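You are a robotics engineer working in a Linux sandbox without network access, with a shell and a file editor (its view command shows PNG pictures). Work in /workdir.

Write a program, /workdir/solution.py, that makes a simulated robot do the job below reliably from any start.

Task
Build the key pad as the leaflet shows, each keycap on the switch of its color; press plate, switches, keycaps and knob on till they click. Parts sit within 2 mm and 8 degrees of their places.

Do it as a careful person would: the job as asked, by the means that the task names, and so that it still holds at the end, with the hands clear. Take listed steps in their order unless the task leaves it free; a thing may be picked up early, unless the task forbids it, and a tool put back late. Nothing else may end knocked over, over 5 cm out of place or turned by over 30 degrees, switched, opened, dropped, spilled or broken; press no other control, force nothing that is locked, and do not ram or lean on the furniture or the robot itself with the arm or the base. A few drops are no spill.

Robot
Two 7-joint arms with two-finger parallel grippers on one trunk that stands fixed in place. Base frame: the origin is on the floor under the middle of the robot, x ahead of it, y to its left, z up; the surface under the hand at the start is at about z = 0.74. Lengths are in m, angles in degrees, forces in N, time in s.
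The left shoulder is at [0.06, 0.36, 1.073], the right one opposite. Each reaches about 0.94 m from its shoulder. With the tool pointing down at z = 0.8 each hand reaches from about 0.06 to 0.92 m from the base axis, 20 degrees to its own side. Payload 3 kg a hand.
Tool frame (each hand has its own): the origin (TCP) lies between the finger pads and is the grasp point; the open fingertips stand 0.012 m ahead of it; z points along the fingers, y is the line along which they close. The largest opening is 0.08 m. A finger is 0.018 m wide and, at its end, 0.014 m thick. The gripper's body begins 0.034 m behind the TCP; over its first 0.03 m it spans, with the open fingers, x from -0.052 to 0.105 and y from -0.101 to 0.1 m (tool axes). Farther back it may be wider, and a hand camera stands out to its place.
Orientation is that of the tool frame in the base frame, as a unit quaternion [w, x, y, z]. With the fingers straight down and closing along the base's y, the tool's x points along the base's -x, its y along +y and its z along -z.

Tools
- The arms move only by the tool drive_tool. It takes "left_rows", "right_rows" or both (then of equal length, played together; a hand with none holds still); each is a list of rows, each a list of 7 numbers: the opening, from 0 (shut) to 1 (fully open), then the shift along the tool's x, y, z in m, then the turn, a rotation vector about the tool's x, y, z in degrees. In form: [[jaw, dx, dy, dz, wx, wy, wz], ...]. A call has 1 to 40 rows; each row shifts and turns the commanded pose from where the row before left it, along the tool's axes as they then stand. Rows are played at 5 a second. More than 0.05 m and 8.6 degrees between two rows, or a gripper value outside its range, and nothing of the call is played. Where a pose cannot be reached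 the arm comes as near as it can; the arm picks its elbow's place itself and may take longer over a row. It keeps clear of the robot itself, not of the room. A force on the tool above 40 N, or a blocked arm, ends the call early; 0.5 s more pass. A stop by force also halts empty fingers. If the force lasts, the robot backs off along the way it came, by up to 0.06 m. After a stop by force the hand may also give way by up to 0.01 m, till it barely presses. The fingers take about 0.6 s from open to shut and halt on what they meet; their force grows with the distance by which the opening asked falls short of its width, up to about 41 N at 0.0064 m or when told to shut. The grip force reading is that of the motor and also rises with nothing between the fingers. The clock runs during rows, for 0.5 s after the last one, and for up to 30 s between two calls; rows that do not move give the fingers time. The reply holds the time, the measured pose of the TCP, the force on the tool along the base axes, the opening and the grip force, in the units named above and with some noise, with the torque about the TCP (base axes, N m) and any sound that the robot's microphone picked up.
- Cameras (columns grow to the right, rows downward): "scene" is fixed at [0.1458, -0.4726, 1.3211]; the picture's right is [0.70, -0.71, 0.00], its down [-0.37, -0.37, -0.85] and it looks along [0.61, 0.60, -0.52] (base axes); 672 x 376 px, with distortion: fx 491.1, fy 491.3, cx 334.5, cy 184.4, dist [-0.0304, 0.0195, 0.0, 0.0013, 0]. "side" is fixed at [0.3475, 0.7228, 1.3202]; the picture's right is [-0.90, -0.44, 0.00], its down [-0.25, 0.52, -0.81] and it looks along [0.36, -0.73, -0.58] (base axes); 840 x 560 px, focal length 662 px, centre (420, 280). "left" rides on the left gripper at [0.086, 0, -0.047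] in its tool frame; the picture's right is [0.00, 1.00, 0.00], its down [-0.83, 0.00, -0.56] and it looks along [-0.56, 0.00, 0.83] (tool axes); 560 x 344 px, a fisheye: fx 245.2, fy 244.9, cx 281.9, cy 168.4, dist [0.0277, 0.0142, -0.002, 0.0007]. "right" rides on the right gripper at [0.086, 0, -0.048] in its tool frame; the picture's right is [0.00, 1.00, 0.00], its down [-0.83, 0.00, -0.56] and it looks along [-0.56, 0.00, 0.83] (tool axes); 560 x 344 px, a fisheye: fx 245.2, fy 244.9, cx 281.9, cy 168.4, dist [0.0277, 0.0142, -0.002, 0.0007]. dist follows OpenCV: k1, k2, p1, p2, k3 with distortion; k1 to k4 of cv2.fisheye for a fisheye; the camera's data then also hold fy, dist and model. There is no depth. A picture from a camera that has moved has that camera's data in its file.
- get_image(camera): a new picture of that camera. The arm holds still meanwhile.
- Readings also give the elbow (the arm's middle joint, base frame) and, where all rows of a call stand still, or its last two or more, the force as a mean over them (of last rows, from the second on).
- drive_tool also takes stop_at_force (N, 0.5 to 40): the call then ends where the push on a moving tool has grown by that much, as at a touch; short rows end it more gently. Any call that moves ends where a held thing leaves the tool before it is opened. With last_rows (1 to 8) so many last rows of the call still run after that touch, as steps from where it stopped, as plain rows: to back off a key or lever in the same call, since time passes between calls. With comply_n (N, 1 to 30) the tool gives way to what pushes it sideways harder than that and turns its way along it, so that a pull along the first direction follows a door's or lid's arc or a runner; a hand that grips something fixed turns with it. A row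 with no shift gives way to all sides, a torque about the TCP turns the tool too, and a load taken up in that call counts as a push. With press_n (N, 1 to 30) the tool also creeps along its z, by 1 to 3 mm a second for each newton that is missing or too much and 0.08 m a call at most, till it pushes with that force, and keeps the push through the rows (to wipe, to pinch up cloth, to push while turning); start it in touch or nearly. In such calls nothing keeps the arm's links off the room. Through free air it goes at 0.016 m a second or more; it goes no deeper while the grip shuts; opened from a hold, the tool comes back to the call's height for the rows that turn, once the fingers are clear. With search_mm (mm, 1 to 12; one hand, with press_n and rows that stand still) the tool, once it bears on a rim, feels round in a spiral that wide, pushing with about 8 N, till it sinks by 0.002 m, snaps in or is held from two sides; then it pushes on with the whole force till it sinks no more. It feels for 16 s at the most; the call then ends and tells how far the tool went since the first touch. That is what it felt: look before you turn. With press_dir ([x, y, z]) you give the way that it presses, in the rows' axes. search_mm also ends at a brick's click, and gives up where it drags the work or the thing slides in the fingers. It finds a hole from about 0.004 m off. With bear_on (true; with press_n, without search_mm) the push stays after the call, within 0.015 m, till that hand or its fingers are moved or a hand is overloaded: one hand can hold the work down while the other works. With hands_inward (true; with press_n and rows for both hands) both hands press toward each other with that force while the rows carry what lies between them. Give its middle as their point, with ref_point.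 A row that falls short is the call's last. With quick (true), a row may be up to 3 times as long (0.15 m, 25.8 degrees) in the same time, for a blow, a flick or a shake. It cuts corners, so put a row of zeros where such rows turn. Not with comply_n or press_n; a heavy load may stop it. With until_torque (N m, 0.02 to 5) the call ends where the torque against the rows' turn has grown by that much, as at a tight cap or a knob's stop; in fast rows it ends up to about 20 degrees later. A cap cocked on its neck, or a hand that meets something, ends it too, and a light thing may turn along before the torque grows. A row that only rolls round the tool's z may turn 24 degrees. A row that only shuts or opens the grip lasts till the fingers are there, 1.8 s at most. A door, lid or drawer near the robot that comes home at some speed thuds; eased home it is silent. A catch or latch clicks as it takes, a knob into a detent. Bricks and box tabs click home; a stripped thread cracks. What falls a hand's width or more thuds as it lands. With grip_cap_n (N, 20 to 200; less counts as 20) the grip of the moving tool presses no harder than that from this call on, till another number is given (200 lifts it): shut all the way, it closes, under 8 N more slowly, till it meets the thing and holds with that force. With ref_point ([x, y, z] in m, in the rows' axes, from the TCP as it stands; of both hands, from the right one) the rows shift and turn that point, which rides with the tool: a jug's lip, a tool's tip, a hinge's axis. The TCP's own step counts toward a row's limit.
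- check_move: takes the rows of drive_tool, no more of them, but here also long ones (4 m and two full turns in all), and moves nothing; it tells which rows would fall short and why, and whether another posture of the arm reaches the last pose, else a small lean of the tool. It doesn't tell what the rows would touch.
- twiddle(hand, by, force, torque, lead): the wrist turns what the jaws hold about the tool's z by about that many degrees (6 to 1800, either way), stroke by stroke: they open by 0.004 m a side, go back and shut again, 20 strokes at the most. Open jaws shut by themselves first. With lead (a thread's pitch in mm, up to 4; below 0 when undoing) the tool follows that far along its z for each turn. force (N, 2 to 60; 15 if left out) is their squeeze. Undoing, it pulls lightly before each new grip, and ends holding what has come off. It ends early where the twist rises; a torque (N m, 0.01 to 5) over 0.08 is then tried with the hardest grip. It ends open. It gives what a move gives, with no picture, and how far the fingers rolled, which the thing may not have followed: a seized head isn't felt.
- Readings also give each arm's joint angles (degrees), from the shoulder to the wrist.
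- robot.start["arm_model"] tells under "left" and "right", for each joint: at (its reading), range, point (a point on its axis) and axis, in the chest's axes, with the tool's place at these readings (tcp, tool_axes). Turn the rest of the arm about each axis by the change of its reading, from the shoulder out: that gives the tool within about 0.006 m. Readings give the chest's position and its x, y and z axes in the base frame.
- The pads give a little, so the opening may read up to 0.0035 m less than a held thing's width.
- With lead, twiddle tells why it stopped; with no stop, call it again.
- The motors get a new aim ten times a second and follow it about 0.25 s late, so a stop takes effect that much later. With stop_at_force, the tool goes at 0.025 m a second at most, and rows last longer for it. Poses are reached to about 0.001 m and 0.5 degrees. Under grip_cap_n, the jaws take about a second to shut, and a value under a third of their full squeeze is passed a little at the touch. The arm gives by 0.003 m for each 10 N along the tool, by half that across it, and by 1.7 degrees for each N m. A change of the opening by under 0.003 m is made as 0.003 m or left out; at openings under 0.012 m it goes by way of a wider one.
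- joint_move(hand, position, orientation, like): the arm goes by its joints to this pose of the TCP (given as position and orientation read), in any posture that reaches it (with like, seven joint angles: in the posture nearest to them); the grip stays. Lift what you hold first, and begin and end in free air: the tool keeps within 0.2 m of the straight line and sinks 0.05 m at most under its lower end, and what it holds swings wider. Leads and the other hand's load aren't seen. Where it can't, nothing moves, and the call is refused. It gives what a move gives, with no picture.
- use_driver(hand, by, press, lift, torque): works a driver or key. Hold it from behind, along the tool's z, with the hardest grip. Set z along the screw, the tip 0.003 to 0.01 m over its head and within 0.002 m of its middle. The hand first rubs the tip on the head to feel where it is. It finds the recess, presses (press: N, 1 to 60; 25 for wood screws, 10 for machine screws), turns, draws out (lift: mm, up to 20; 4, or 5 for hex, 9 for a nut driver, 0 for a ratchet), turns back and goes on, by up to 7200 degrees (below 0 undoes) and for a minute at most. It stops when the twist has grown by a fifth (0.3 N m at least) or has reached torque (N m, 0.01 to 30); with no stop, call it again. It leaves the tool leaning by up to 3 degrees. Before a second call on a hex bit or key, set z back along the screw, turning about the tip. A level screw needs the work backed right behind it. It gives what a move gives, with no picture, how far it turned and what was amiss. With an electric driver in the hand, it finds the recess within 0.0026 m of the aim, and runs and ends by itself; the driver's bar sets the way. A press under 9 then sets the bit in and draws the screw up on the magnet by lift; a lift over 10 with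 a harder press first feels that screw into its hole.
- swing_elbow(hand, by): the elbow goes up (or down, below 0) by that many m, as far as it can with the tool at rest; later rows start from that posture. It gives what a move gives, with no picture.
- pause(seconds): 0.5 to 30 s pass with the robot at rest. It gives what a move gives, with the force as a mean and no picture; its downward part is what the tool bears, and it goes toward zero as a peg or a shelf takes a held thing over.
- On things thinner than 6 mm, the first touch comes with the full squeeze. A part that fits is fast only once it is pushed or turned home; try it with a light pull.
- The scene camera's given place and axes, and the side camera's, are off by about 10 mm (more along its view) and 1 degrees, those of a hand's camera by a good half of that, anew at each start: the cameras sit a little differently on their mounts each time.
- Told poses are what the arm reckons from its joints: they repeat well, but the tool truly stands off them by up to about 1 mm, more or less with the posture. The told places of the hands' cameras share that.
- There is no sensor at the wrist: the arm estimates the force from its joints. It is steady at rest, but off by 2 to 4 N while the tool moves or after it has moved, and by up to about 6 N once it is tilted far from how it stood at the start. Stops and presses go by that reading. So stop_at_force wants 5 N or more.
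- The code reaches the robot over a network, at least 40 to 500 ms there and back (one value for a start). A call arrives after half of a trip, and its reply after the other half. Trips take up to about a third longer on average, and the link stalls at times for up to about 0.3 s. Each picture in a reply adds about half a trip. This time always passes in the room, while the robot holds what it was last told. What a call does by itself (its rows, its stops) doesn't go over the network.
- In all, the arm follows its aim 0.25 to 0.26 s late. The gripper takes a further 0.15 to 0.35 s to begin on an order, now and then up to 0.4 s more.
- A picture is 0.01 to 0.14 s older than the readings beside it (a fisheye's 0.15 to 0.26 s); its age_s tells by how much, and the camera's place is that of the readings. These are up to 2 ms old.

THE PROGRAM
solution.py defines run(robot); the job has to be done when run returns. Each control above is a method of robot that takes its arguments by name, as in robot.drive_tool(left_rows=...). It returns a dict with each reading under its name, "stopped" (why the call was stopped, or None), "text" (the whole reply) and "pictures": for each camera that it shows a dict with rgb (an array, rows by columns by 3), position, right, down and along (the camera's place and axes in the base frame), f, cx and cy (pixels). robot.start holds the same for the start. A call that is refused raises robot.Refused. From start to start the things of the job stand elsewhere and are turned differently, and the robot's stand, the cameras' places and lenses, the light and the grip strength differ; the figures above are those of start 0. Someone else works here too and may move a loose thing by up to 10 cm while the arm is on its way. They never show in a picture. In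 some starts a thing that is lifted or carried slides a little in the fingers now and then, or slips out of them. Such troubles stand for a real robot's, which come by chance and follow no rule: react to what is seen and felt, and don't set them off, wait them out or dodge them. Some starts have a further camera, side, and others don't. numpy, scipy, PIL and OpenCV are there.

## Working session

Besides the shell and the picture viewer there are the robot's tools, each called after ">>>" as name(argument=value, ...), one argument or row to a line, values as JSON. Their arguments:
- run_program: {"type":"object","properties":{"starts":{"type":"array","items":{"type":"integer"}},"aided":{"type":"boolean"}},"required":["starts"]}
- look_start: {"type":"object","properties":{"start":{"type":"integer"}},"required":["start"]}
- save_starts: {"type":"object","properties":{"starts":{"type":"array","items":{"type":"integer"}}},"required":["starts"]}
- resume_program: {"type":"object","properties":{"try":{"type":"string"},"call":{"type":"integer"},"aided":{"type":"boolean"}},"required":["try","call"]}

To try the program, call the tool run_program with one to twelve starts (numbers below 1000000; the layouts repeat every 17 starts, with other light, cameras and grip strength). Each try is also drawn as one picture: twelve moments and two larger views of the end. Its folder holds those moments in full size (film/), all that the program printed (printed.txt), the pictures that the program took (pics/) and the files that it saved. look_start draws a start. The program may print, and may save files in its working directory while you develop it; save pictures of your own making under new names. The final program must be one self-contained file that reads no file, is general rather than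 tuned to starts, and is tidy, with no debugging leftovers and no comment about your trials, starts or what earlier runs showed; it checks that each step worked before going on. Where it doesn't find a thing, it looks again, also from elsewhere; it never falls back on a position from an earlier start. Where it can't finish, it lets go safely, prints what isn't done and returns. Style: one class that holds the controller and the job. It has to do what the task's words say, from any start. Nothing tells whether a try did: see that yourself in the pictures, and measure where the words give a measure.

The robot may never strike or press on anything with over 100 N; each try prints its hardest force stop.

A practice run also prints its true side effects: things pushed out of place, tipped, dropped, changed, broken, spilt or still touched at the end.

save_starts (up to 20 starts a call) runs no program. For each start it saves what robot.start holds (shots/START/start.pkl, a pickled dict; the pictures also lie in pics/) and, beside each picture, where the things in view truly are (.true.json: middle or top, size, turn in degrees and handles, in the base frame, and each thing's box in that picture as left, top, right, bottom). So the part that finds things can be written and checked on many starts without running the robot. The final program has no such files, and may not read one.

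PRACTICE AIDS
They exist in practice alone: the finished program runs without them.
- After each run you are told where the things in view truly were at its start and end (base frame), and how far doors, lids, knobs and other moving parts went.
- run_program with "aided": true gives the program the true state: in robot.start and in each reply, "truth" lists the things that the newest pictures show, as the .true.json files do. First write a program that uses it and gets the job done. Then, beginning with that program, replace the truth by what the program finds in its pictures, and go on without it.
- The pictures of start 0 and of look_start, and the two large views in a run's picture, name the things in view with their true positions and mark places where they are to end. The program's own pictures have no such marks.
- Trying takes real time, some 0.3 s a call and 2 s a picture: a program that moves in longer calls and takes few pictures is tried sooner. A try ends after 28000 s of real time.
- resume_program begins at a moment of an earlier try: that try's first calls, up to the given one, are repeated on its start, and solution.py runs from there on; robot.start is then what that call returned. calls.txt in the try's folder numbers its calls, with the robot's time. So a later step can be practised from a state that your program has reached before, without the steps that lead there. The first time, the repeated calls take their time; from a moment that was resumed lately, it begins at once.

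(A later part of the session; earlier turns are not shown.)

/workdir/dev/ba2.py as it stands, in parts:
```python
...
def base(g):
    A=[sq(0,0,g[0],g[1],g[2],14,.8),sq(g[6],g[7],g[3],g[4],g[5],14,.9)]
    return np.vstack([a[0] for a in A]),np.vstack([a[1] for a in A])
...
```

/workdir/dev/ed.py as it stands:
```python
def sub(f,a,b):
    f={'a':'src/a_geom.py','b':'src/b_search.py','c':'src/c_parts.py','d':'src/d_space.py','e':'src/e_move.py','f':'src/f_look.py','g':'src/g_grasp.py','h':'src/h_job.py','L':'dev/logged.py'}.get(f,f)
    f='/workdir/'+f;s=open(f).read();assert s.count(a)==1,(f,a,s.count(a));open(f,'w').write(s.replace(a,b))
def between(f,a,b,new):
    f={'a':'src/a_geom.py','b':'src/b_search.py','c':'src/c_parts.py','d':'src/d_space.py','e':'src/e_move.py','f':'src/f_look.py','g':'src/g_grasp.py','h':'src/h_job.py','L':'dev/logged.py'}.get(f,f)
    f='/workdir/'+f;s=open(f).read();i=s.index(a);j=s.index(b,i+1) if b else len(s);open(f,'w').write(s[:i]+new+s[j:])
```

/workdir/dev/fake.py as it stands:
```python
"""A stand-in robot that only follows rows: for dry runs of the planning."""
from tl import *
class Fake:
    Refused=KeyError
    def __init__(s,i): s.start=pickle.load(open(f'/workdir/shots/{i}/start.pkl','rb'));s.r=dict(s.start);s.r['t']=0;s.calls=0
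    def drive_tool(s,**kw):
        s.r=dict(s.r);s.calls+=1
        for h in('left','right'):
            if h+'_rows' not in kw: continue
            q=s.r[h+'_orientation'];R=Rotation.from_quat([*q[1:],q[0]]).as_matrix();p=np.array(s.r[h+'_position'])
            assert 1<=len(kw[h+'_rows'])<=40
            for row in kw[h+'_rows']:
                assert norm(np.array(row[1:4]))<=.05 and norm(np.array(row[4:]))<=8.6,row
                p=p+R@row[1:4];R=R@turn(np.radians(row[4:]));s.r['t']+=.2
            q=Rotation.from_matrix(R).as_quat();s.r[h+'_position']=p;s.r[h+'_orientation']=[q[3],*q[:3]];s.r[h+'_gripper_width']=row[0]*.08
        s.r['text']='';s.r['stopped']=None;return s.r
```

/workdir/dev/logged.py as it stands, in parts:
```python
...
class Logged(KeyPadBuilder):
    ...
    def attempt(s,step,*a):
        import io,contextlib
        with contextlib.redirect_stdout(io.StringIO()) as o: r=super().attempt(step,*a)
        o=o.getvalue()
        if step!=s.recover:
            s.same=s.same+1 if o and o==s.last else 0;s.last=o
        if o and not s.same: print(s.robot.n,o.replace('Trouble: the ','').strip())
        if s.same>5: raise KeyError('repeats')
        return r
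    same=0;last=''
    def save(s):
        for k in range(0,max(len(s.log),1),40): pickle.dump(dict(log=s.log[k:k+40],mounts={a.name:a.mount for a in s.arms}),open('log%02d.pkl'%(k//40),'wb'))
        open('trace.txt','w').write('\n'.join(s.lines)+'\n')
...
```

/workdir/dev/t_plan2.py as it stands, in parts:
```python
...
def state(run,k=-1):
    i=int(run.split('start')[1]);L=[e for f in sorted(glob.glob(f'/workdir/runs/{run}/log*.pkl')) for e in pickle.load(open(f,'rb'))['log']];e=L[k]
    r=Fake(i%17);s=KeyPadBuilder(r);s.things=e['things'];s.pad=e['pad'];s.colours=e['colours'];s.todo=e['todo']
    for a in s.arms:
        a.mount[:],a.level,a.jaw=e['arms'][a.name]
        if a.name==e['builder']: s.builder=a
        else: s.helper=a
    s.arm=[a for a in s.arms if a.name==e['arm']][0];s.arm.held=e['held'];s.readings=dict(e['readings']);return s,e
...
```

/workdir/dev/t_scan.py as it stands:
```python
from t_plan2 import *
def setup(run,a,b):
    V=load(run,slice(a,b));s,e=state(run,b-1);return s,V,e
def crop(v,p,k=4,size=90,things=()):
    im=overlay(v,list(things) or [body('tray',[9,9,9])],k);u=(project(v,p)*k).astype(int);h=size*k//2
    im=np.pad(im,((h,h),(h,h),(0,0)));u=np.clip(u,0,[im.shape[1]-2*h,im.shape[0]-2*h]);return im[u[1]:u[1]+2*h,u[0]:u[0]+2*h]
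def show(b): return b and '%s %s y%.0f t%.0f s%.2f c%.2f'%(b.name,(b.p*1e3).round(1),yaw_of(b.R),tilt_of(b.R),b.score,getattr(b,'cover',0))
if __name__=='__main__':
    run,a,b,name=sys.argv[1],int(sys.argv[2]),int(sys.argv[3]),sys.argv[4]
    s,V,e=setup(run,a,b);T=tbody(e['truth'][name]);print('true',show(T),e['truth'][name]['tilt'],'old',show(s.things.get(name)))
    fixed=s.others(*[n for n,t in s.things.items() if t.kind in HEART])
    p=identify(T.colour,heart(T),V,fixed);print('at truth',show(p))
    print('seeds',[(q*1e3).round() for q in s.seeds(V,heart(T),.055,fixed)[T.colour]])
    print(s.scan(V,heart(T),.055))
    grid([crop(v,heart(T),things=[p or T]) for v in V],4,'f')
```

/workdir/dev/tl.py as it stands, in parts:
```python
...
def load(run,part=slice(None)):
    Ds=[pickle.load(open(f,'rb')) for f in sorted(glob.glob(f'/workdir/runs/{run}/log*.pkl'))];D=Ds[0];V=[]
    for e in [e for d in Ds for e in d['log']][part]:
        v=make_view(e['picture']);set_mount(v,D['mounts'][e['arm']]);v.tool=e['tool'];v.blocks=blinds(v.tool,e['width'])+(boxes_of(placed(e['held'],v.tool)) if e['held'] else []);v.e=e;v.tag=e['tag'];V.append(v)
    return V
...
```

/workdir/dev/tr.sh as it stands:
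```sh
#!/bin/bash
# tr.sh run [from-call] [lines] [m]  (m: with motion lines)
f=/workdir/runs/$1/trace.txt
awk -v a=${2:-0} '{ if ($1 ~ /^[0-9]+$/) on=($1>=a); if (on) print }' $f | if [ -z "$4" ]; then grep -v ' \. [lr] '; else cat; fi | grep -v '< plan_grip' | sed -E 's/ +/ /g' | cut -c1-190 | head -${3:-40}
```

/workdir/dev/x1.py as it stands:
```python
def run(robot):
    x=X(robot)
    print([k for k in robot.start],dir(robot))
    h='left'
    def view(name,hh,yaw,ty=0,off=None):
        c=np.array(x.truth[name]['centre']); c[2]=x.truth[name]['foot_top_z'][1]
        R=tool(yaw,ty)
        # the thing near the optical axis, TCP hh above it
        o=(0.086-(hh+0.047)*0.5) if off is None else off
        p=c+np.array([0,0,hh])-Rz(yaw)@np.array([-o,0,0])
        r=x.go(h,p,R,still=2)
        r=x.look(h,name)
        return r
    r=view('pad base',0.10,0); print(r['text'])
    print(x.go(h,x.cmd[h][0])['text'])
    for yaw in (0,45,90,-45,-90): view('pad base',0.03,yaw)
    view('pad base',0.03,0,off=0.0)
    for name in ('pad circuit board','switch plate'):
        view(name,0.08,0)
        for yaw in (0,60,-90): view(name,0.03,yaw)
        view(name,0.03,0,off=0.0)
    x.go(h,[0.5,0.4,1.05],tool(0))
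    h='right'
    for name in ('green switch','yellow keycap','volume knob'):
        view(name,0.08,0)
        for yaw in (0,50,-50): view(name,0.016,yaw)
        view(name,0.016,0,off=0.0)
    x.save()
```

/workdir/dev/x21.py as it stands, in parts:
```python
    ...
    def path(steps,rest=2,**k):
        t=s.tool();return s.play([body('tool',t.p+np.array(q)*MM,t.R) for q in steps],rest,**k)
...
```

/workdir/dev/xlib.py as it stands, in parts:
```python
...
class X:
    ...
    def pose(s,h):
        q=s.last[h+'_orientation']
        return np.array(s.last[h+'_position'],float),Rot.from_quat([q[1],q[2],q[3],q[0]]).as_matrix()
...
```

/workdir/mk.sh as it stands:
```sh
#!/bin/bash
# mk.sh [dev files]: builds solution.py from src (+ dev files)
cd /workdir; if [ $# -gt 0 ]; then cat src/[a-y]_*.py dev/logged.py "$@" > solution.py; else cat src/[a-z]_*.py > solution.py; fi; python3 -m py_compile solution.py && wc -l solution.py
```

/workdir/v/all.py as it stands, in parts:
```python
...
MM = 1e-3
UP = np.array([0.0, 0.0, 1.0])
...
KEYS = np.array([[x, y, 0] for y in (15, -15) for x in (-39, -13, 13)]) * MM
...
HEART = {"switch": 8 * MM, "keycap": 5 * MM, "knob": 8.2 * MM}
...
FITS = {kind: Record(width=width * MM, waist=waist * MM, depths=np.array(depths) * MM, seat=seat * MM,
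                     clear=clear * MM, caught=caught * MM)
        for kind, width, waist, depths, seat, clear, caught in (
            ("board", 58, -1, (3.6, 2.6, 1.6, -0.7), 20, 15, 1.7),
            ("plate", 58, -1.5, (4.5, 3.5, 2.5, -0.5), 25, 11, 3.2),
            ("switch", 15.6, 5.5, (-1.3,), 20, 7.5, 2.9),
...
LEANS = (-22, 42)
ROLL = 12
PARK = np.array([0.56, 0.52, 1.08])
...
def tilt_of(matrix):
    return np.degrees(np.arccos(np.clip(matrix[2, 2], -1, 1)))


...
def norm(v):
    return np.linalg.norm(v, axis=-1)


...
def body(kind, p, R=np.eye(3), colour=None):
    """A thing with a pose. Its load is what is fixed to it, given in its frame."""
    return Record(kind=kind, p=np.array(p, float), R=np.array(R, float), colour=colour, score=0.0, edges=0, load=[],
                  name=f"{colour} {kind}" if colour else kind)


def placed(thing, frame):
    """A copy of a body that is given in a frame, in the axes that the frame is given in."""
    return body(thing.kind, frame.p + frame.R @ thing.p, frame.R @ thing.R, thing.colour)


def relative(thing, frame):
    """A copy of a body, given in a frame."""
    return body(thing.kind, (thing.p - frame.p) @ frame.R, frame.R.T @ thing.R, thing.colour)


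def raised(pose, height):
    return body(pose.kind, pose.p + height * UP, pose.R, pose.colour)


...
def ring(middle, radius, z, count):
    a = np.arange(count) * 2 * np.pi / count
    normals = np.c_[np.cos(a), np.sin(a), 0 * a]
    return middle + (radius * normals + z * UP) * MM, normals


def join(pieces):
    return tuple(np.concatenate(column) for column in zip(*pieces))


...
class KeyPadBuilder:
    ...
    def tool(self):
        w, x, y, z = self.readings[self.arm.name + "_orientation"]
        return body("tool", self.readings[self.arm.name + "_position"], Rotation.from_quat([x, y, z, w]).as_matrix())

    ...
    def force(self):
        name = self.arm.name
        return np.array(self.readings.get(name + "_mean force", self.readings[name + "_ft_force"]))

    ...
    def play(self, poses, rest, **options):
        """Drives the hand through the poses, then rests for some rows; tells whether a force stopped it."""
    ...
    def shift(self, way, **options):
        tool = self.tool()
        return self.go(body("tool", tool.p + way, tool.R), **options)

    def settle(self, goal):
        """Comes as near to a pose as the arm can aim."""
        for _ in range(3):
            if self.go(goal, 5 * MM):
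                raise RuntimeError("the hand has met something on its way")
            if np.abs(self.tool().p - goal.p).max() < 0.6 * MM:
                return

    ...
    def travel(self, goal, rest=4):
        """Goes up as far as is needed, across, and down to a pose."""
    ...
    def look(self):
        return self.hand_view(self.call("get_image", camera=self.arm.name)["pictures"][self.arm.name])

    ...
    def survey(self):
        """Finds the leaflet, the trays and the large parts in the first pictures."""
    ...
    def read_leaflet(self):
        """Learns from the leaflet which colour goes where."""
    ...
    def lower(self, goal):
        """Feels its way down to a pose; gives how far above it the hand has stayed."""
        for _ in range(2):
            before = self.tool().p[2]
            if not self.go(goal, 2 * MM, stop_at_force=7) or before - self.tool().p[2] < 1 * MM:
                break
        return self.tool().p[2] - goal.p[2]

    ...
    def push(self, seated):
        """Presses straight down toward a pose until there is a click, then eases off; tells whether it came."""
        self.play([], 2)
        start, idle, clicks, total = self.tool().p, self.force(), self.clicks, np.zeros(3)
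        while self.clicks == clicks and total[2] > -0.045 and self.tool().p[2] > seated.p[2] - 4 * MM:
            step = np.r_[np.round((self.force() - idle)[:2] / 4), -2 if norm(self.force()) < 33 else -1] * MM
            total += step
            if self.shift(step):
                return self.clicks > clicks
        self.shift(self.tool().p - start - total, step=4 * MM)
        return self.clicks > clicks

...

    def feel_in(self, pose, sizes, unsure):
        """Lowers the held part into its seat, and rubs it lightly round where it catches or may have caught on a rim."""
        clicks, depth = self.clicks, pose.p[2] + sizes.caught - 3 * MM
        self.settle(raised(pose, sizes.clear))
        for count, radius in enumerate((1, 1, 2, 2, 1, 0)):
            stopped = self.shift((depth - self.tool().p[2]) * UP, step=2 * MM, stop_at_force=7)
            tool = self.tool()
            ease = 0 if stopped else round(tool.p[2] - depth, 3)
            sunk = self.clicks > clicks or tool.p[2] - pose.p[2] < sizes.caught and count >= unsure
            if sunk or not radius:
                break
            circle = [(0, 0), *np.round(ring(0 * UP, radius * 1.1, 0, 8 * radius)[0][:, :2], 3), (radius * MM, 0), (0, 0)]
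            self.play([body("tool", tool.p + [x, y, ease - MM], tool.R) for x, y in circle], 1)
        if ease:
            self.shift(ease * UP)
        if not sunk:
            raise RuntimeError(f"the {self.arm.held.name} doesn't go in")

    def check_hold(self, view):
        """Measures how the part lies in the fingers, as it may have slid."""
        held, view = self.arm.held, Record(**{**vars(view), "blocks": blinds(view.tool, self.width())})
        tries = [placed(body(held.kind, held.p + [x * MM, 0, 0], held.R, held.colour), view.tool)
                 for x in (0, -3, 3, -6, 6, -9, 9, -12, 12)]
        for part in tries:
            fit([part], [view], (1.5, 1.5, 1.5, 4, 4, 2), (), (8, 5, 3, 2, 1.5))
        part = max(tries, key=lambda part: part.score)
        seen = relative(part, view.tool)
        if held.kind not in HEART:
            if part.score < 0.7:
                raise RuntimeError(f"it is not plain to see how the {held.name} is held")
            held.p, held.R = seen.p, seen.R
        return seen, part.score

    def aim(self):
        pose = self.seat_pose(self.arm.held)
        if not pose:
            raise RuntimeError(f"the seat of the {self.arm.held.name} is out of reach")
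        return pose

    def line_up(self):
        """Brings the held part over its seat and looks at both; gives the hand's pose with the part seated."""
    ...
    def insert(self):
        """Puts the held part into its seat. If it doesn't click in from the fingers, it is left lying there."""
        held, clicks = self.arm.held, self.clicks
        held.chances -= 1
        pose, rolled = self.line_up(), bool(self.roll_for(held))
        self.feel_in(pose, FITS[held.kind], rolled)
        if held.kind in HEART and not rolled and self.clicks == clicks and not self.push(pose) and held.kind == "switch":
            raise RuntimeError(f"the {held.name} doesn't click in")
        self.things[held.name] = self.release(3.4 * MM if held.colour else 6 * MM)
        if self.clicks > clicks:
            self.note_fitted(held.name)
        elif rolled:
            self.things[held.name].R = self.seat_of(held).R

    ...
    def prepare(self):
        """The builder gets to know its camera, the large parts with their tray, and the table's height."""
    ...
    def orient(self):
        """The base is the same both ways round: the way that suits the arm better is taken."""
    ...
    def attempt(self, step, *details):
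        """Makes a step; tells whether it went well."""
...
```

```bash
cd /workdir
python3 - <<'E'
import sys;sys.path.insert(0,'dev')
from ed import *
sub('g','''        """Lowers the held part into its seat, and rubs it lightly round where it catches or may have caught on a rim."""
''','''        """Lowers the held part into its seat, rubbing it lightly round on a rim; tells whether it has sunk in."""
''')
sub('g','''        if not sunk:
            raise RuntimeError(f"the {self.arm.held.name} doesn't go in")
''','''        return sunk
''')
sub('g','''        self.feel_in(pose, FITS[held.kind], rolled)
        if held.kind in HEART and not rolled and self.clicks == clicks and not self.push(pose) and held.kind == "switch":
            raise RuntimeError(f"the {held.name} doesn't click in")
''','''        sunk = self.feel_in(pose, FITS[held.kind], rolled)
        if held.kind in HEART and not rolled and self.clicks == clicks:
            sunk = self.push(pose) or held.kind != "switch" and self.tool().p[2] - pose.p[2] < FITS[held.kind].caught
        if not sunk:
            raise RuntimeError(f"the {held.name} doesn't go in")
''')
sub('g','''        while self.clicks == clicks and total[2] > -0.045 and self.tool().p[2] > seated.p[2] - 4 * MM:
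            step''','''        while self.clicks == clicks and total[2] > -0.045:
            height = self.tool().p[2] - seated.p[2]
            if height < -4 * MM or height > 6 * MM and norm(self.force() - idle) > 18:
                break
            step''')
sub('L',"""        if s.same>5: raise KeyError('repeats')
""","""        if s.same>3 or s.robot.n>s.cap: raise KeyError('repeats')
""")
sub('L',"same=0;last=''","same=0;last='';cap=1400")
E
cat > dev/x30.py <<'E'
class X(Logged):
    roll=None
    def roll_for(s,part):
        if s.roll is None or part.kind!='keycap': return super().roll_for(part)
        return s.roll*np.sign(-KEYS[s.colours.index(part.colour)][1])
    done=()
    def insert(s):
        held=s.arm.held
        if held.kind=='keycap' and held.name not in s.done:
            s.done+=(held.name,)
            s.line_up()
            for roll in ((6,9,12,16) if held.colour=='red' else (6,9,12,16,20)):
                s.roll=roll;pose=s.aim();pad=s.things['plate'];out=pad.R[:,1]*np.sign(KEYS[s.colours.index(held.colour)][1]);row=[]
                s.travel(raised(pose,20*MM))
                for dy in (-2,-1,0,1,2):
                    q=body('tool',pose.p+out*dy*MM,pose.R)
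                    s.settle(raised(q,8*MM))
                    s.lower(raised(q,0*MM))
                    s.look();T=s.truth[held.name];S=s.truth[held.colour+' switch']
                    d=(np.array(T['centre'])-S['centre'])*1e3;t=s.tool().p
                    row.append('[%.1f|%.1f,%.1f h%.1f c%.1f t%d]'%((t-pose.p)@out*1e3,d@out-4.95*np.sin(np.radians(T['tilt'])),d@pad.R[:,0],(t-pose.p)[2]*1e3,d[2],T['tilt']))
                    s.shift(7*MM*UP)
                print(held.colour,roll,' '.join(row))
            s.roll=None;s.shift(20*MM*UP)
            if held.colour=='green': raise KeyError('repeats')
        super().insert()
def run(robot):
    s=X(robot)
    try:
        s.survey();s.prepare();s.read_leaflet();s.orient()
        s.todo=['board','plate','red switch','green switch','red keycap','green keycap']
        for name in list(s.todo):
            for _ in range(12):
                s.attempt(s.advance,name)
                if name not in s.todo: break
            else: break
    except KeyError: pass
    except Exception: traceback.print_exc(limit=-3)
    finally: s.save();print('calls',s.robot.n,'t',s.readings['t'],s.todo[:1])
E
./mk.sh dev/x30.py
```

```text
1771 solution.py
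```

>>> run_program(
  starts=[12,0,2],
  aided=true,
)

```text
start 12: the program ran to its end; ended at 1009 s after 574 calls; force stops 0; side effects: pad key green is still touched; picture: runs/038_start12/film.png
truly, at the start (base frame, m): pad base middle [0.705, -0.133, 0.754], turned 12.0 degrees; pad circuit board middle [0.643, -0.295, 0.768], turned -56.0 degrees; switch plate middle [0.755, -0.307, 0.757], turned 90.0 degrees; red switch middle [0.682, 0.094, 0.752], turned 31.0 degrees; yellow switch middle [0.785, 0.125, 0.752], turned 90.0 degrees; blue switch middle [0.747, 0.132, 0.752], turned 34.0 degrees; green switch middle [0.784, 0.168, 0.752], turned -34.0 degrees; orange switch middle [0.737, 0.037, 0.752], turned 90.0 degrees; purple switch middle [0.776, 0.091, 0.752], turned -163.0 degrees; red keycap middle [0.699, 0.035, 0.749], turned -163.0 degrees; yellow keycap middle [0.629, 0.122, 0.749], turned -156.0 degrees; blue keycap middle [0.734, 0.083, 0.749], turned -30.0 degrees; green keycap middle [0.622, 0.07, 0.749], turned 145.0 degrees; orange keycap middle [0.795, 0.023, 0.749], turned -140.0 degrees; purple keycap middle [0.652, 0.165, 0.749], turned -164.0 degrees; volume knob middle [0.71, 0.163, 0.752], turned 90.0 degrees
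truly, at the end (base frame, m): pad base middle [0.705, -0.133, 0.754], turned 12.0 degrees; pad circuit board middle [0.705, -0.133, 0.77], turned -168.0 degrees; switch plate middle [0.705, -0.133, 0.765], turned -168.0 degrees; red switch middle [0.746, -0.139, 0.769], turned -78.0 degrees; yellow switch middle [0.785, 0.125, 0.752], turned 90.0 degrees; blue switch middle [0.747, 0.132, 0.752], turned 34.0 degrees; green switch middle [0.74, -0.11, 0.767], turned -78.0 degrees; orange switch middle [0.737, 0.037, 0.752], turned 90.0 degrees; purple switch middle [0.776, 0.091, 0.752], turned -163.0 degrees; red keycap middle [0.746, -0.139, 0.778], turned 102.0 degrees; yellow keycap middle [0.629, 0.122, 0.749], turned -156.0 degrees; blue keycap middle [0.734, 0.083, 0.749], turned -30.0 degrees; green keycap middle [0.739, -0.109, 0.801], turned 11.0 degrees; orange keycap middle [0.795, 0.023, 0.749], turned -140.0 degrees; purple keycap middle [0.652, 0.165, 0.749], turned -164.0 degrees; volume knob middle [0.71, 0.163, 0.752], turned 90.0 degrees
398 red 6 [-2.5|-2.7,0.6 h5.3 c12.0 t6] [-0.9|-0.6,0.0 h2.7 c10.0 t6] [0.3|-0.6,0.0 h2.5 c10.0 t6] [0.3|-0.6,0.0 h2.6 c10.0 t6] [1.7|0.4,0.2 h2.7 c10.0 t6]
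red 9 [-2.0|-3.8,-0.6 h5.6 c13.0 t9] [-0.8|-2.0,0.8 h5.6 c13.0 t9] [0.9|-0.8,0.0 h3.6 c11.0 t9] [1.3|-0.8,0.0 h3.6 c11.0 t9] [2.4|-0.8,0.0 h3.0 c10.0 t9]
red 12 [-1.3|-4.2,0.4 h6.0 c13.0 t12] [-1.3|-4.0,-0.6 h5.9 c13.0 t12] [-0.1|-3.0,-0.4 h5.5 c13.0 t12] [2.0|-0.9,-1.0 h3.6 c11.0 t12] [2.2|0.1,-0.7 h3.3 c11.0 t12]
red 16 [-1.1|-3.4,-0.4 h6.1 c13.0 t16] [0.3|-2.4,-0.2 h5.8 c13.0 t16] [0.5|-2.4,-0.2 h5.9 c13.0 t16] [1.7|-0.3,0.2 h4.5 c11.0 t15] [1.7|-0.3,0.2 h4.3 c11.0 t15]
calls 574 t 1009.1 ['green keycap']

start 0: the program ran to its end; ended at 870 s after 486 calls; force stops 0; side effects: pad key green is still touched; picture: runs/038_start0/film.png
truly, at the start (base frame, m): pad base middle [0.651, 0.102, 0.754], turned -152.0 degrees; pad circuit board middle [0.735, 0.304, 0.768], turned -105.0 degrees; switch plate middle [0.643, 0.328, 0.757], turned -105.0 degrees; red switch middle [0.648, -0.072, 0.752], turned 47.0 degrees; yellow switch middle [0.737, -0.028, 0.752], turned -27.0 degrees; blue switch middle [0.882, -0.189, 0.748], turned 142.0 degrees; green switch middle [0.65, -0.033, 0.752], turned -176.0 degrees; orange switch middle [0.684, -0.037, 0.752], turned -94.0 degrees; purple switch middle [0.574, -0.118, 0.748], turned -18.0 degrees; red keycap middle [0.76, -0.09, 0.749], turned 170.0 degrees; yellow keycap middle [0.762, -0.125, 0.749], turned -90.0 degrees; blue keycap middle [0.736, -0.167, 0.749], turned 76.0 degrees; green keycap middle [0.662, -0.123, 0.749], turned -113.0 degrees; orange keycap middle [0.647, -0.166, 0.749], turned 104.0 degrees; purple keycap middle [0.722, -0.124, 0.749], turned -35.0 degrees; volume knob middle [0.616, -0.126, 0.752], turned -19.0 degrees
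truly, at the end (base frame, m): pad base middle [0.656, 0.105, 0.754], turned -152.0 degrees; pad circuit board middle [0.654, 0.104, 0.769], turned -152.0 degrees; switch plate middle [0.656, 0.105, 0.763], turned -152.0 degrees; red switch middle [0.697, 0.11, 0.768], turned -62.0 degrees; yellow switch middle [0.737, -0.028, 0.752], turned -27.0 degrees; blue switch middle [0.882, -0.189, 0.748], turned 142.0 degrees; green switch middle [0.683, 0.137, 0.769], turned 29.0 degrees; orange switch middle [0.684, -0.037, 0.752], turned -94.0 degrees; purple switch middle [0.574, -0.118, 0.748], turned -18.0 degrees; red keycap middle [0.697, 0.11, 0.776], turned 117.0 degrees; yellow keycap middle [0.762, -0.125, 0.749], turned -90.0 degrees; blue keycap middle [0.736, -0.167, 0.749], turned 76.0 degrees; green keycap middle [0.682, 0.14, 0.803], turned 27.0 degrees; orange keycap middle [0.647, -0.166, 0.749], turned 104.0 degrees; purple keycap middle [0.722, -0.124, 0.749], turned -35.0 degrees; volume knob middle [0.616, -0.126, 0.752], turned -19.0 degrees
217 red keycap is not where it was.
303 red 6 [0.1|0.3,0.4 h1.9 c10.0 t7] [-0.2|-0.6,-0.0 h1.5 c10.0 t7] [-0.1|-0.6,-0.0 h1.5 c10.0 t7] [1.2|-0.6,-0.0 h1.5 c10.0 t7] [2.7|-0.2,-0.9 h1.4 c10.0 t7]
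red keycap has slipped out of the fingers.
calls 486 t 870.1 ['green keycap']

start 2: the program ran to its end; ended at 1517 s after 656 calls; force stops 0; side effects: pad key green is still touched; picture: runs/038_start2/film.png
truly, at the start (base frame, m): pad base middle [0.667, 0.123, 0.754], turned -30.0 degrees; pad circuit board middle [0.745, 0.308, 0.767], turned 49.0 degrees; switch plate middle [0.64, 0.329, 0.757], turned -91.0 degrees; red switch middle [0.8, 0.004, 0.748], turned -34.0 degrees; yellow switch middle [0.639, -0.155, 0.752], turned 155.0 degrees; blue switch middle [0.805, -0.185, 0.748], turned 155.0 degrees; green switch middle [0.595, -0.055, 0.752], turned 2.0 degrees; orange switch middle [0.606, -0.104, 0.752], turned 84.0 degrees; purple switch middle [0.72, -0.129, 0.752], turned 122.0 degrees; red keycap middle [0.602, -0.155, 0.749], turned -9.0 degrees; yellow keycap middle [0.776, -0.144, 0.749], turned 27.0 degrees; blue keycap middle [0.781, -0.038, 0.749], turned 0.0 degrees; green keycap middle [0.659, -0.033, 0.749], turned -125.0 degrees; orange keycap middle [0.808, -0.087, 0.745], turned -3.0 degrees; purple keycap middle [0.725, -0.048, 0.749], turned 89.0 degrees; volume knob middle [0.657, -0.108, 0.752], turned -114.0 degrees
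truly, at the end (base frame, m): pad base middle [0.665, 0.125, 0.754], turned -30.0 degrees; pad circuit board middle [0.665, 0.124, 0.77], turned -30.0 degrees; switch plate middle [0.665, 0.125, 0.763], turned -30.0 degrees; red switch middle [0.638, 0.157, 0.768], turned 60.0 degrees; yellow switch middle [0.639, -0.155, 0.752], turned 156.0 degrees; blue switch middle [0.805, -0.185, 0.748], turned 155.0 degrees; green switch middle [0.623, 0.131, 0.768], turned 60.0 degrees; orange switch middle [0.606, -0.104, 0.752], turned 84.0 degrees; purple switch middle [0.72, -0.128, 0.752], turned 122.0 degrees; red keycap middle [0.638, 0.157, 0.776], turned 60.0 degrees; yellow keycap middle [0.776, -0.143, 0.749], turned 27.0 degrees; blue keycap middle [0.781, -0.038, 0.749], turned 0.0 degrees; green keycap middle [0.623, 0.13, 0.803], turned -30.0 degrees; orange keycap middle [0.808, -0.087, 0.745], turned -3.0 degrees; purple keycap middle [0.724, -0.047, 0.749], turned 89.0 degrees; volume knob middle [0.657, -0.108, 0.752], turned -114.0 degrees
121 fingers have not taken hold of the red switch.
497 red 6 [-1.6|-2.3,1.0 h4.0 c12.0 t6] [0.0|-0.6,-0.0 h1.9 c10.0 t6] [0.4|-0.6,-0.0 h1.6 c10.0 t6] [1.3|-0.6,-0.0 h1.9 c10.0 t6] [2.2|-0.1,0.9 h2.1 c10.0 t6]
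red 9 [-1.3|-3.4,1.5 h4.7 c13.0 t9] [-0.4|-2.6,1.0 h4.5 c13.0 t9] [0.1|-2.6,1.0 h4.3 c13.0 t9] [1.7|0.5,0.4 h2.4 c11.0 t9] [1.8|0.5,0.4 h2.0 c10.0 t9]
red 12 [-2.1|-3.3,0.1 h4.8 c13.0 t12] [-0.2|-1.5,1.4 h4.5 c13.0 t12] [1.5|0.3,0.4 h2.7 c11.0 t12] [1.8|0.3,0.4 h2.5 c11.0 t12] [1.8|0.3,0.4 h2.3 c11.0 t12]
red 16 [-1.9|-3.7,0.1 h5.2 c13.0 t16] [-0.0|-1.8,1.4 h4.7 c13.0 t16] [-0.2|-2.3,0.5 h4.9 c13.0 t16] [1.5|-1.4,-0.0 h3.4 c11.0 t16] [2.6|-0.9,0.9 h3.4 c11.0 t16]
calls 656 t 1516.4 ['green keycap']
```

```bash
cd /workdir; cat > dev/t_roll.py <<'E'
from t_plan2 import *
for run in sys.argv[1:]:
    L=[e for f in sorted(glob.glob(f'/workdir/runs/{run}/log*.pkl')) for e in pickle.load(open(f,'rb'))['log']]
    last=None
    for e in L:
        h=e['held']
        if not h or h.kind!='keycap' or e['pad']!='plate': continue
        pad=e['things']['plate'];k=KEYS[e['colours'].index(h.colour)]
        c=relative(placed(h,e['tool']),pad);d=(c.p-k)*1e3;d[2]-=6.6
        if d[2]>12 or abs(d[1])>6 or abs(d[0])>6: continue
        sg=np.sign(k[1]);T=e['truth'][h.name];S=e['truth'][h.colour+' switch'];t=(np.array(T['centre'])-S['centre'])@pad.R*1e3
        key=(h.name,round(tilt_of(c.R)/1.5))
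        if key!=last: print('\n',run[4:],h.colour,'roll %.0f'%tilt_of(c.R),end=' ')
        last=key
        print('[o%.1f (%.1f,%.1f) h%.1f c%.0f t%d]'%(d[1]*sg,t[1]*sg-4.95*np.sin(np.radians(T['tilt'])),t[0],d[2],t[2],T['tilt']),end=' ')
E
cd dev; python3 t_roll.py 038_start12 038_start0 038_start2
```

```text
 start12 red roll 6 [o-2.5 (-2.7,0.6) h5.3 c12 t6] [o-0.9 (-0.6,0.0) h2.7 c10 t6] [o0.3 (-0.6,0.0) h2.5 c10 t6] [o0.3 (-0.6,0.0) h2.6 c10 t6] [o1.7 (0.4,0.2) h2.7 c10 t6] 
 start12 red roll 9 [o-1.9 (-3.8,-0.6) h5.6 c13 t9] [o-0.7 (-2.0,0.8) h5.6 c13 t9] [o1.0 (-0.8,0.0) h3.6 c11 t9] [o1.3 (-0.8,0.0) h3.6 c11 t9] [o2.5 (-0.8,0.0) h3.0 c10 t9] 
 start12 red roll 12 [o-1.3 (-4.2,0.4) h6.0 c13 t12] [o-1.4 (-4.0,-0.6) h5.9 c13 t12] [o-0.2 (-3.0,-0.4) h5.5 c13 t12] [o2.0 (-0.9,-1.0) h3.6 c11 t12] [o2.3 (0.1,-0.7) h3.3 c11 t12] 
 start12 red roll 16 [o-1.1 (-3.4,-0.4) h6.1 c13 t16] [o0.3 (-2.4,-0.2) h5.8 c13 t16] [o0.5 (-2.4,-0.2) h5.9 c13 t16] 
 start12 red roll 16 [o1.8 (-0.3,0.2) h4.5 c11 t15] [o1.8 (-0.3,0.2) h4.3 c11 t15] 
 start12 green roll 6 [o-1.6 (-1.5,0.2) h6.9 c14 t6] [o-0.5 (-0.3,1.0) h6.5 c14 t6] [o1.3 (-0.5,0.0) h4.3 c11 t6] [o1.4 (-0.5,0.0) h4.7 c12 t6] [o2.3 (0.5,-0.2) h4.2 c10 t6] 
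 start12 green roll 9 [o-1.6 (-2.7,0.4) h6.8 c13 t9] [o0.6 (-0.8,0.0) h5.7 c12 t9] [o1.0 (-0.8,0.0) h5.5 c11 t9] [o1.8 (0.2,-0.2) h4.4 c10 t9] [o2.9 (1.2,-0.4) h3.6 c9 t9] 
 start12 green roll 12 [o-1.7 (-3.0,0.4) h6.9 c13 t12] [o1.4 (-0.0,-0.2) h4.5 c10 t12] [o0.8 (-1.0,0.0) h4.8 c11 t12] [o1.6 (-0.2,-1.1) h4.8 c11 t12] [o2.3 (1.1,0.6) h3.3 c9 t12] 
 start12 green roll 16 [o-1.0 (-0.2,0.8) h8.3 c12 t16] [o-0.2 (-0.2,0.8) h7.9 c13 t16] [o1.2 (1.8,0.4) h5.4 c9 t16] [o2.3 (1.8,0.4) h5.3 c9 t16] [o2.3 (0.6,-0.3) h3.2 c11 t16] 
 start12 green roll 20 [o-0.7 (-1.9,-0.9) h6.1 c14 t20] [o2.3 (-0.7,-0.2) h4.5 c11 t20] [o2.3 (-0.7,-0.2) h3.6 c11 t20] [o2.1 (0.4,-0.3) h3.6 c11 t19] [o2.0 (0.3,-0.3) h3.5 c11 t20] 
 start0 red roll 6 [o0.1 (0.3,0.4) h1.9 c10 t7] [o-0.2 (-0.6,-0.0) h1.5 c10 t7] [o-0.2 (-0.6,-0.0) h1.5 c10 t7] [o1.1 (-0.6,-0.0) h1.5 c10 t7] [o2.6 (-0.2,-0.9) h1.4 c10 t7] 
 start0 red roll 9 [o-0.6 (-3.9,-0.5) h4.1 c13 t9] [o-0.2 (-3.1,-0.1) h4.2 c13 t9] [o1.4 (-1.7,-0.5) h3.6 c12 t9] 
 start0 green roll 6 [o-2.9 (-2.7,-2.2) h5.4 c13 t6] [o-1.3 (-1.3,-1.7) h5.4 c12 t6] [o-0.3 (0.9,-1.8) h4.9 c12 t6] [o0.2 (0.5,-0.4) h2.6 c10 t6] [o1.5 (2.3,-1.3) h4.5 c12 t6] 
 start0 green roll 9 [o-2.1 (-2.0,-2.6) h5.3 c13 t9] [o-1.1 (-0.7,-2.2) h5.1 c12 t9] [o-0.8 (0.2,-0.4) h3.9 c11 t9] [o0.4 (0.2,-0.4) h1.9 c10 t9] [o2.0 (0.3,-0.4) h2.6 c10 t8] 
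 start0 green roll 12 [o-2.2 (-4.0,-1.7) h5.8 c13 t11] [o-0.9 (-2.2,-0.4) h5.5 c13 t11] [o-1.0 (-2.6,-1.3) h5.5 c13 t11] [o1.3 (0.1,-0.4) h3.5 c11 t11] [o1.2 (0.0,-0.4) h2.4 c10 t11] 
 start0 green roll 16 [o-2.5 (-3.8,-0.8) h6.0 c13 t15] [o-1.2 (-2.5,-0.4) h5.7 c13 t15] [o0.6 (-0.3,-0.4) h4.5 c12 t15] [o1.3 (1.9,-0.5) h4.1 c9 t15] [o1.1 (-0.3,-0.4) h4.3 c11 t15] 
 start0 green roll 20 [o-1.7 (-3.3,-1.3) h6.1 c13 t19] [o0.4 (-0.6,-0.4) h3.3 c10 t19] [o0.6 (-0.6,-0.4) h2.9 c10 t19] [o0.5 (-0.6,-0.4) h2.6 c10 t19] [o1.5 (0.6,0.0) h2.8 c10 t20] 
 start2 red roll 6 [o-1.6 (-2.3,1.0) h4.0 c12 t6] [o0.0 (-0.6,-0.0) h1.9 c10 t6] [o0.4 (-0.6,-0.0) h1.6 c10 t6] [o1.3 (-0.6,-0.0) h1.9 c10 t6] [o2.1 (-0.1,0.9) h2.1 c10 t6] 
 start2 red roll 9 [o-1.3 (-3.4,1.5) h4.7 c13 t9] [o-0.3 (-2.6,1.0) h4.5 c13 t9] [o0.1 (-2.6,1.0) h4.3 c13 t9] [o1.7 (0.5,0.4) h2.4 c11 t9] [o1.8 (0.5,0.4) h2.0 c10 t9] 
 start2 red roll 12 [o-2.1 (-3.3,0.1) h4.8 c13 t12] [o-0.2 (-1.5,1.4) h4.5 c13 t12] [o1.6 (0.3,0.4) h2.7 c11 t12] [o1.9 (0.3,0.4) h2.5 c11 t12] [o1.8 (0.3,0.4) h2.3 c11 t12] 
 start2 red roll 16 [o-1.9 (-3.7,0.1) h5.2 c13 t16] [o-0.0 (-1.8,1.4) h4.7 c13 t16] [o-0.2 (-2.3,0.5) h4.9 c13 t16] [o1.5 (-1.4,-0.0) h3.4 c11 t16] [o2.7 (-0.9,0.9) h3.4 c11 t16] 
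 start2 green roll 6 [o-1.7 (-0.5,-0.0) h4.9 c14 t6] [o-0.6 (0.9,-0.4) h1.7 c10 t6] [o-0.6 (0.0,-0.9) h2.1 c11 t6] [o1.0 (0.9,-0.4) h2.1 c10 t6] [o2.3 (-0.2,1.3) h1.9 c11 t6] 
 start2 green roll 9 [o-0.8 (-3.5,0.6) h4.3 c13 t9] [o-0.7 (-2.6,1.1) h4.4 c13 t9] [o0.3 (-1.3,0.8) h4.0 c13 t9] [o2.2 (0.6,-0.4) h2.0 c11 t9] [o2.1 (0.6,-0.4) h1.9 c11 t9] 
 start2 green roll 12 [o-2.0 (-3.2,-0.2) h4.6 c13 t12] [o-0.4 (-1.9,-0.6) h4.3 c13 t12] [o1.5 (-0.2,0.5) h2.7 c11 t12] [o1.9 (0.4,-0.4) h2.2 c11 t12] [o2.3 (-1.0,-0.0) h2.3 c11 t12] 
 start2 green roll 16 [o-1.2 (-4.1,0.6) h4.8 c13 t16] [o-0.4 (-4.1,0.6) h4.7 c13 t16] [o0.1 (-2.7,0.3) h4.4 c13 t16] 
 start2 green roll 16 [o2.0 (-1.3,-0.0) h2.9 c11 t16] [o1.9 (-1.3,-0.0) h3.0 c11 t16] 
 start2 green roll 20 [o-0.5 (-4.3,0.6) h5.1 c13 t19] [o-0.0 (-3.5,1.1) h4.8 c13 t19] [o1.9 (0.1,1.0) h1.9 c10 t19] [o2.0 (0.1,1.0) h1.7 c10 t19] [o2.4 (0.1,1.0) h1.9 c10 t19] 
```

```bash
cd /workdir
python3 - <<'E'
import sys;sys.path.insert(0,'dev')
from ed import *
sub('a','ROLL = 12','ROLL = 9')
between('g','    def feel_in(','    def check_hold(','''    def feel_in(self, pose, clear, caught):
        """Lowers the held part into its seat, rubbing it lightly round on a rim; tells whether it has sunk in."""
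        clicks, depth = self.clicks, pose.p[2] + caught - 3 * MM
        self.settle(raised(pose, clear))
        for radius in (1, 1, 2, 2, 1, 0):
            stopped = self.shift((depth - self.tool().p[2]) * UP, step=2 * MM, stop_at_force=7)
            tool = self.tool()
            ease = 0 if stopped else round(tool.p[2] - depth, 3)
            sunk = self.clicks > clicks or tool.p[2] - pose.p[2] < caught
            if sunk or not radius:
                break
            circle = [(0, 0), *np.round(ring(0 * UP, radius * 1.1, 0, 8 * radius)[0][:, :2], 3), (radius * MM, 0), (0, 0)]
            self.play([body("tool", tool.p + [x, y, ease - MM], tool.R) for x, y in circle], 1)
        if ease:
            self.shift(ease * UP)
        return sunk

    def feel_stem(self, pose):
        """How high over its seat the held keycap is when it rests on the stem, beside its socket."""
        beside = body("tool", pose.p + 4.5 * MM * self.things[self.pad].R[:, 0], pose.R)
        self.settle(raised(beside, 10 * MM))
        height = self.lower(beside)
        self.shift(5 * MM * UP)
        return height

''')
between('g','''        held, clicks = self.arm.held, self.clicks
        held.chances -= 1''','''        if not sunk:''','''        held, sizes, clicks = self.arm.held, FITS[self.arm.held.kind], self.clicks
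        held.chances -= 1
        pose, rolled = self.line_up(), self.roll_for(held)
        if rolled:
            height = self.feel_stem(pose)
            sunk = self.feel_in(pose, height + 3 * MM, height - 1.5 * MM)
        else:
            sunk = self.feel_in(pose, sizes.clear, sizes.caught)
            if held.kind in HEART and self.clicks == clicks:
                sunk = self.push(pose) or held.kind != "switch" and self.tool().p[2] - pose.p[2] < sizes.caught
''')
E
dev/tr.sh 037_start10 790 30; cd dev; grep -n "< scan" -A3 ../runs/037_start10/trace.txt | grep knob | head
```

```text
 793 125 1874 < track left tray True <tray [709.61 96.14 739.56] y-0.1 t0.3 s0.97> (0.0s)
 793 125 1874 < scan 
 <blue keycap [745.6 119.07 743.12] y64.0 t0.0 s1.00> true [-1.6 -1.07 0.88] t0
 <purple keycap [759.7 164.56 743.15] y75.5 t0.0 s0.91> true [-1.7 -1.56 0.85] t0 (5.5s)
 793 125 1874 < inspect (5.6s)
 793 125 1874 < is_seated blue keycap False (0.0s)
 793 125 1874 > pick [blue keycap, <grip right sq0 c25.1 o26.0 [744.84 117.51 761.6 ] y64 l22>, [<>, <>]]
 802 126 1897 < pick None <blue keycap [ 5.55 0. 17.9 ] y180.0 t157.8 s0.00> (0.1s)
 802 126 1897 > set_down []
 802 126 1897 < plan_drop <tool [696.86 48.7 762.99] y-56.7 t158.0 s0.00> (0.8s)
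 804 126 1902 * swing_elbow right [ 12. 61. 26. 67. -1. 58. -98.] -> [ 18. 59. 16. 67. 10. 58. -102.] [-0.2 0.5 0.1]
 808 126 1912 > take [blue keycap]
 808 126 1912 > inspect [blue keycap, 33.29]
 813 128 1922 < track left tray True <tray [709.29 96.14 739.75] y-0.1 t0.3 s0.94> (0.0s)
 813 128 1922 < scan 
 <blue keycap [697.1 49.49 743.57] y34.4 t0.0 s0.98> true [-1.1 -1.49 0.43] t0 (4.2s)
 813 128 1922 < inspect (4.3s)
 813 128 1922 < is_seated blue keycap False (0.0s)
 813 128 1922 > pick [blue keycap, <grip right sq1 c2.4 o26.0 [697.1 49.49 757.97] y34 l0>, [<>, <>]]
 822 129 1943 < pick None <blue keycap [ 0.33 -0. 14.4 ] y180.0 t179.8 s0.00> (0.1s)
 822 129 1943 > insert []
 822 129 1943 > line_up []
 825 130 1951 < check_hold [<blue keycap [ 2.06 -1.72 15.05] y-174.2 t176.3 s0.00>, 0.8378] <blue keycap [ 0.33 -0. 14.4 ] y180.0 t179.8 s0.00> true [ 0.69 1.26 14.91] t0 (0.1s)
 825 130 1951 < track plate True <plate [699.91 -79.45 764.29] y-30.7 t0.3 s0.97> (0.1s)
 825 130 1951 < line_up <tool [718.3 -73. 785.39] y-30.7 t179.5 s0.00> (0.3s)
 825 130 1951 > feel_in [<tool [718.3 -73. 785.39] y-30.7 t179.5 s0.00>, <>, False]
 833 130 1969 > push [<tool [718.3 -73. 785.39] y-30.7 t179.5 s0.00>]
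 841 130 1980 < push True (0.0s)
 843 130 1984 > take [green keycap]
 843 130 1984 > inspect [green keycap, -0.03331]
666-                        <knob [697.14 168.98 757.57] y88.5 t96.3 s0.66> true [ 11.86  -5.98 -13.57] t0 (2.2s)
852-                        <knob [ 609.27 -218.25  756.52] y-23.3 t89.5 s0.67> true [ 99.73 381.25 -12.52] t0 (3.6s)
1322-                        <knob [696.93  54.02 752.04] y-16.9 t89.6 s0.54> true [ 12.07 108.98  -8.04] t0 (3.8s)
```

```bash
cd /workdir; grep -n "blue switch\|> hunt" runs/037_start3/trace.txt | sed -E 's/ +/ /g' | cut -c1-170 | head -40
```

```text
207: 142 37 280 > hunt [red switch]
420: 277 61 613 > hunt [blue switch]
609: 445 118 1104 ! hunt RuntimeError('the blue switch is not to be found')
611: 445 118 1104 > hunt [blue switch]
798: 613 175 1597 ! hunt RuntimeError('the blue switch is not to be found')
800: 613 175 1597 > hunt [blue switch]
989: 782 232 2097 ! hunt RuntimeError('the blue switch is not to be found')
991: 782 232 2097 > hunt [blue switch]
1181: 952 289 2590 ! hunt RuntimeError('the blue switch is not to be found')
1183: 952 289 2590 > hunt [blue switch]
1369:1119 346 3066 ! hunt RuntimeError('the blue switch is not to be found')
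1371:1119 346 3066 > hunt [blue switch]
1559:1289 403 3552 ! hunt RuntimeError('the blue switch is not to be found')
1561:1289 403 3552 > hunt [blue switch]
1592: <blue switch [ 658.19 -159.69 742.75] y-7.5 t0.0 s0.88> true [-0.19 -1.31 1.25] t0
1596:1308 409 3614 > take [blue switch]
1597:1308 409 3614 < plan_grip blue switch <grip left sq0 c22.3 o23.6 [ 658.38 -158.27 758.41] y-97 l8> (0.1s)
1600:1310 409 3650 > inspect [blue switch, -97.49]
1607: <blue switch [ 657.87 -160.41 745.77] y-93.2 t0.0 s0.56> true [ 0.13 -0.59 -1.77] t0 (4.8s)
1609:1314 411 3659 < plan_grip blue switch <grip left sq0 c21.9 o23.6 [ 657.95 -158.99 761.44] y-93 l8> (0.0s)
1610:1314 411 3659 < plan_grip blue switch <grip left sq0 c21.9 o23.6 [ 657.95 -158.99 761.44] y-93 l8> (0.0s)
1611:1314 411 3659 > pick [blue switch, <grip left sq0 c21.9 o23.6 [ 657.95 -158.99 761.44] y-93 l8>, [<>, <>]]
1621:1324 412 3681 < pick None <blue switch [ 0.85 -0. 15.37] y-180.0 t171.8 s0.00> (0.1s)
1628:1328 412 3692 > take [blue switch]
1629:1328 412 3692 < plan_grip blue switch <grip left sq1 c0.5 o23.6 [ 636.36 -117.26 764.76] y-66 l0> (0.0s)
1630:1328 412 3692 > inspect [blue switch, -66.2]
1638: <blue switch [ 635.86 -116.93 744.89] y-65.2 t0.0 s0.69> true [-0.86 0.93 -0.89] t0
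1641:1332 414 3696 < plan_grip blue switch <grip left sq1 c0.4 o23.6 [ 635.86 -116.93 763.99] y-65 l0> (0.0s)
1642:1332 414 3696 < plan_grip blue switch <grip left sq1 c0.4 o23.6 [ 635.86 -116.93 763.99] y-65 l0> (0.1s)
1643:1332 414 3696 > pick [blue switch, <grip left sq1 c0.4 o23.6 [ 635.86 -116.93 763.99] y-65 l0>, [<>, <>]]
1654:1343 415 3724 < pick None <blue switch [ 0.15 -0. 19.3 ] y-180.0 t179.9 s0.00> (0.1s)
1660:1347 416 3732 < check_hold [<blue switch [-2.04 0.76 19.49] y179.8 t175.2 s0.00>, 1] <blue switch [ 0.15 -0. 19.3 ] y-180.0 t179.9 s0.00> true [ 0.46 -0.21 19.5 ] t0
1678:1359 416 3751 > hunt [green switch]
1869:1529 473 4237 > hunt [green switch]
2060:1697 530 4723 > hunt [green switch]
2251:1866 587 5212 > hunt [green switch]
2439:2034 644 5698 > hunt [green switch]
2630:2204 701 6184 > hunt [green switch]
2821:2375 758 6682 > hunt [green switch]
```

```bash
cd /workdir; sed -n 415,450p runs/037_start3/trace.txt | grep -v ' \. [lr] ' | sed -E 's/ +/ /g' | cut -c1-170; cd dev; python3 t_scan.py 037_start3 61 64 'blue switch'
```

```text
 275 61 609 < push True (0.0s)
 277 61 613 > hunt [blue switch]
 286 64 632 < match right tray <tray [690.11 -93.93 738.92] y0.0 t0.1 s0.96> (0.1s)
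 286 64 632 < track right tray True <tray [690.2 -94. 738.82] y0.0 t0.0 s0.97> (0.0s)
 286 64 632 < scan 
 <orange keycap [ 677.25 -124.86 743.37] y60.6 t0.0 s0.99> true [-0.25 -1.14 0.63] t0
 <orange switch [684.14 10.17 738.68] y0.7 t0.0 s0.55> true [-0.14 -1.17 1.32] t0
 <yellow keycap [685.44 -80.99 742.95] y13.1 t0.0 s0.93> true [-0.44 -1.01 1.05] t0
 <green keycap [722.08 -94.87 743.1 ] y-5.1 t0.0 s1.00> true [-0.08 -1.13 0.9 ] t0
 <blue keycap [739.16 -25.15 742.7 ] y10.5 t0.0 s0.99> true [-0.16 -0.85 1.3 ] t0
 <purple keycap [680.19 -44.23 743.17] y105.2 t0.0 s1.00> true [-0.19 -0.77 0.83] t0
 <knob [ 733.61 -161.05 742.83] y36.9 t0.0 s0.78> true [-0.61 -0.95 1.17] t0 (28.4s)
 294 67 674 < match right tray <tray [690.18 -93.84 738.99] y-0.0 t0.1 s0.97> (0.1s)
 294 67 674 < track right tray True <tray [690.19 -93.94 738.88] y0.0 t0.1 s0.97> (0.0s)
 294 67 674 < scan 
 <red keycap [ 608.37 -154.77 743.39] y82.4 t0.0 s1.00> true [-0.37 -1.23 0.61] t0
 <orange keycap [ 677.18 -124.73 743.25] y61.0 t0.0 s0.99> true [-0.18 -1.27 0.75] t0
 <orange switch [684.47 10.49 737.58] y2.2 t0.0 s0.72> true [-0.47 -1.49 2.42] t0
 <yellow keycap [685.18 -80.79 742.93] y13.3 t0.0 s1.00> true [-0.18 -1.21 1.07] t0
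 <blue keycap [739.21 -24.85 742.48] y11.3 t0.0 s0.94> true [-0.21 -1.15 1.52] t0
 <purple keycap [680.2 -43.88 742.68] y15.1 t0.0 s1.00> true [-0.2 -1.12 1.32] t0
true blue switch [ 658. -161.  744.] y-8 t0 s0.00 c0.00 0 old None
at truth blue switch [ 658.5 -159.8  743.5] y-8 t2 s0.85 c0.42
seeds [array([ 658., -160.,  749.]), array([ 658., -158.,  757.])]
['orange keycap']
```

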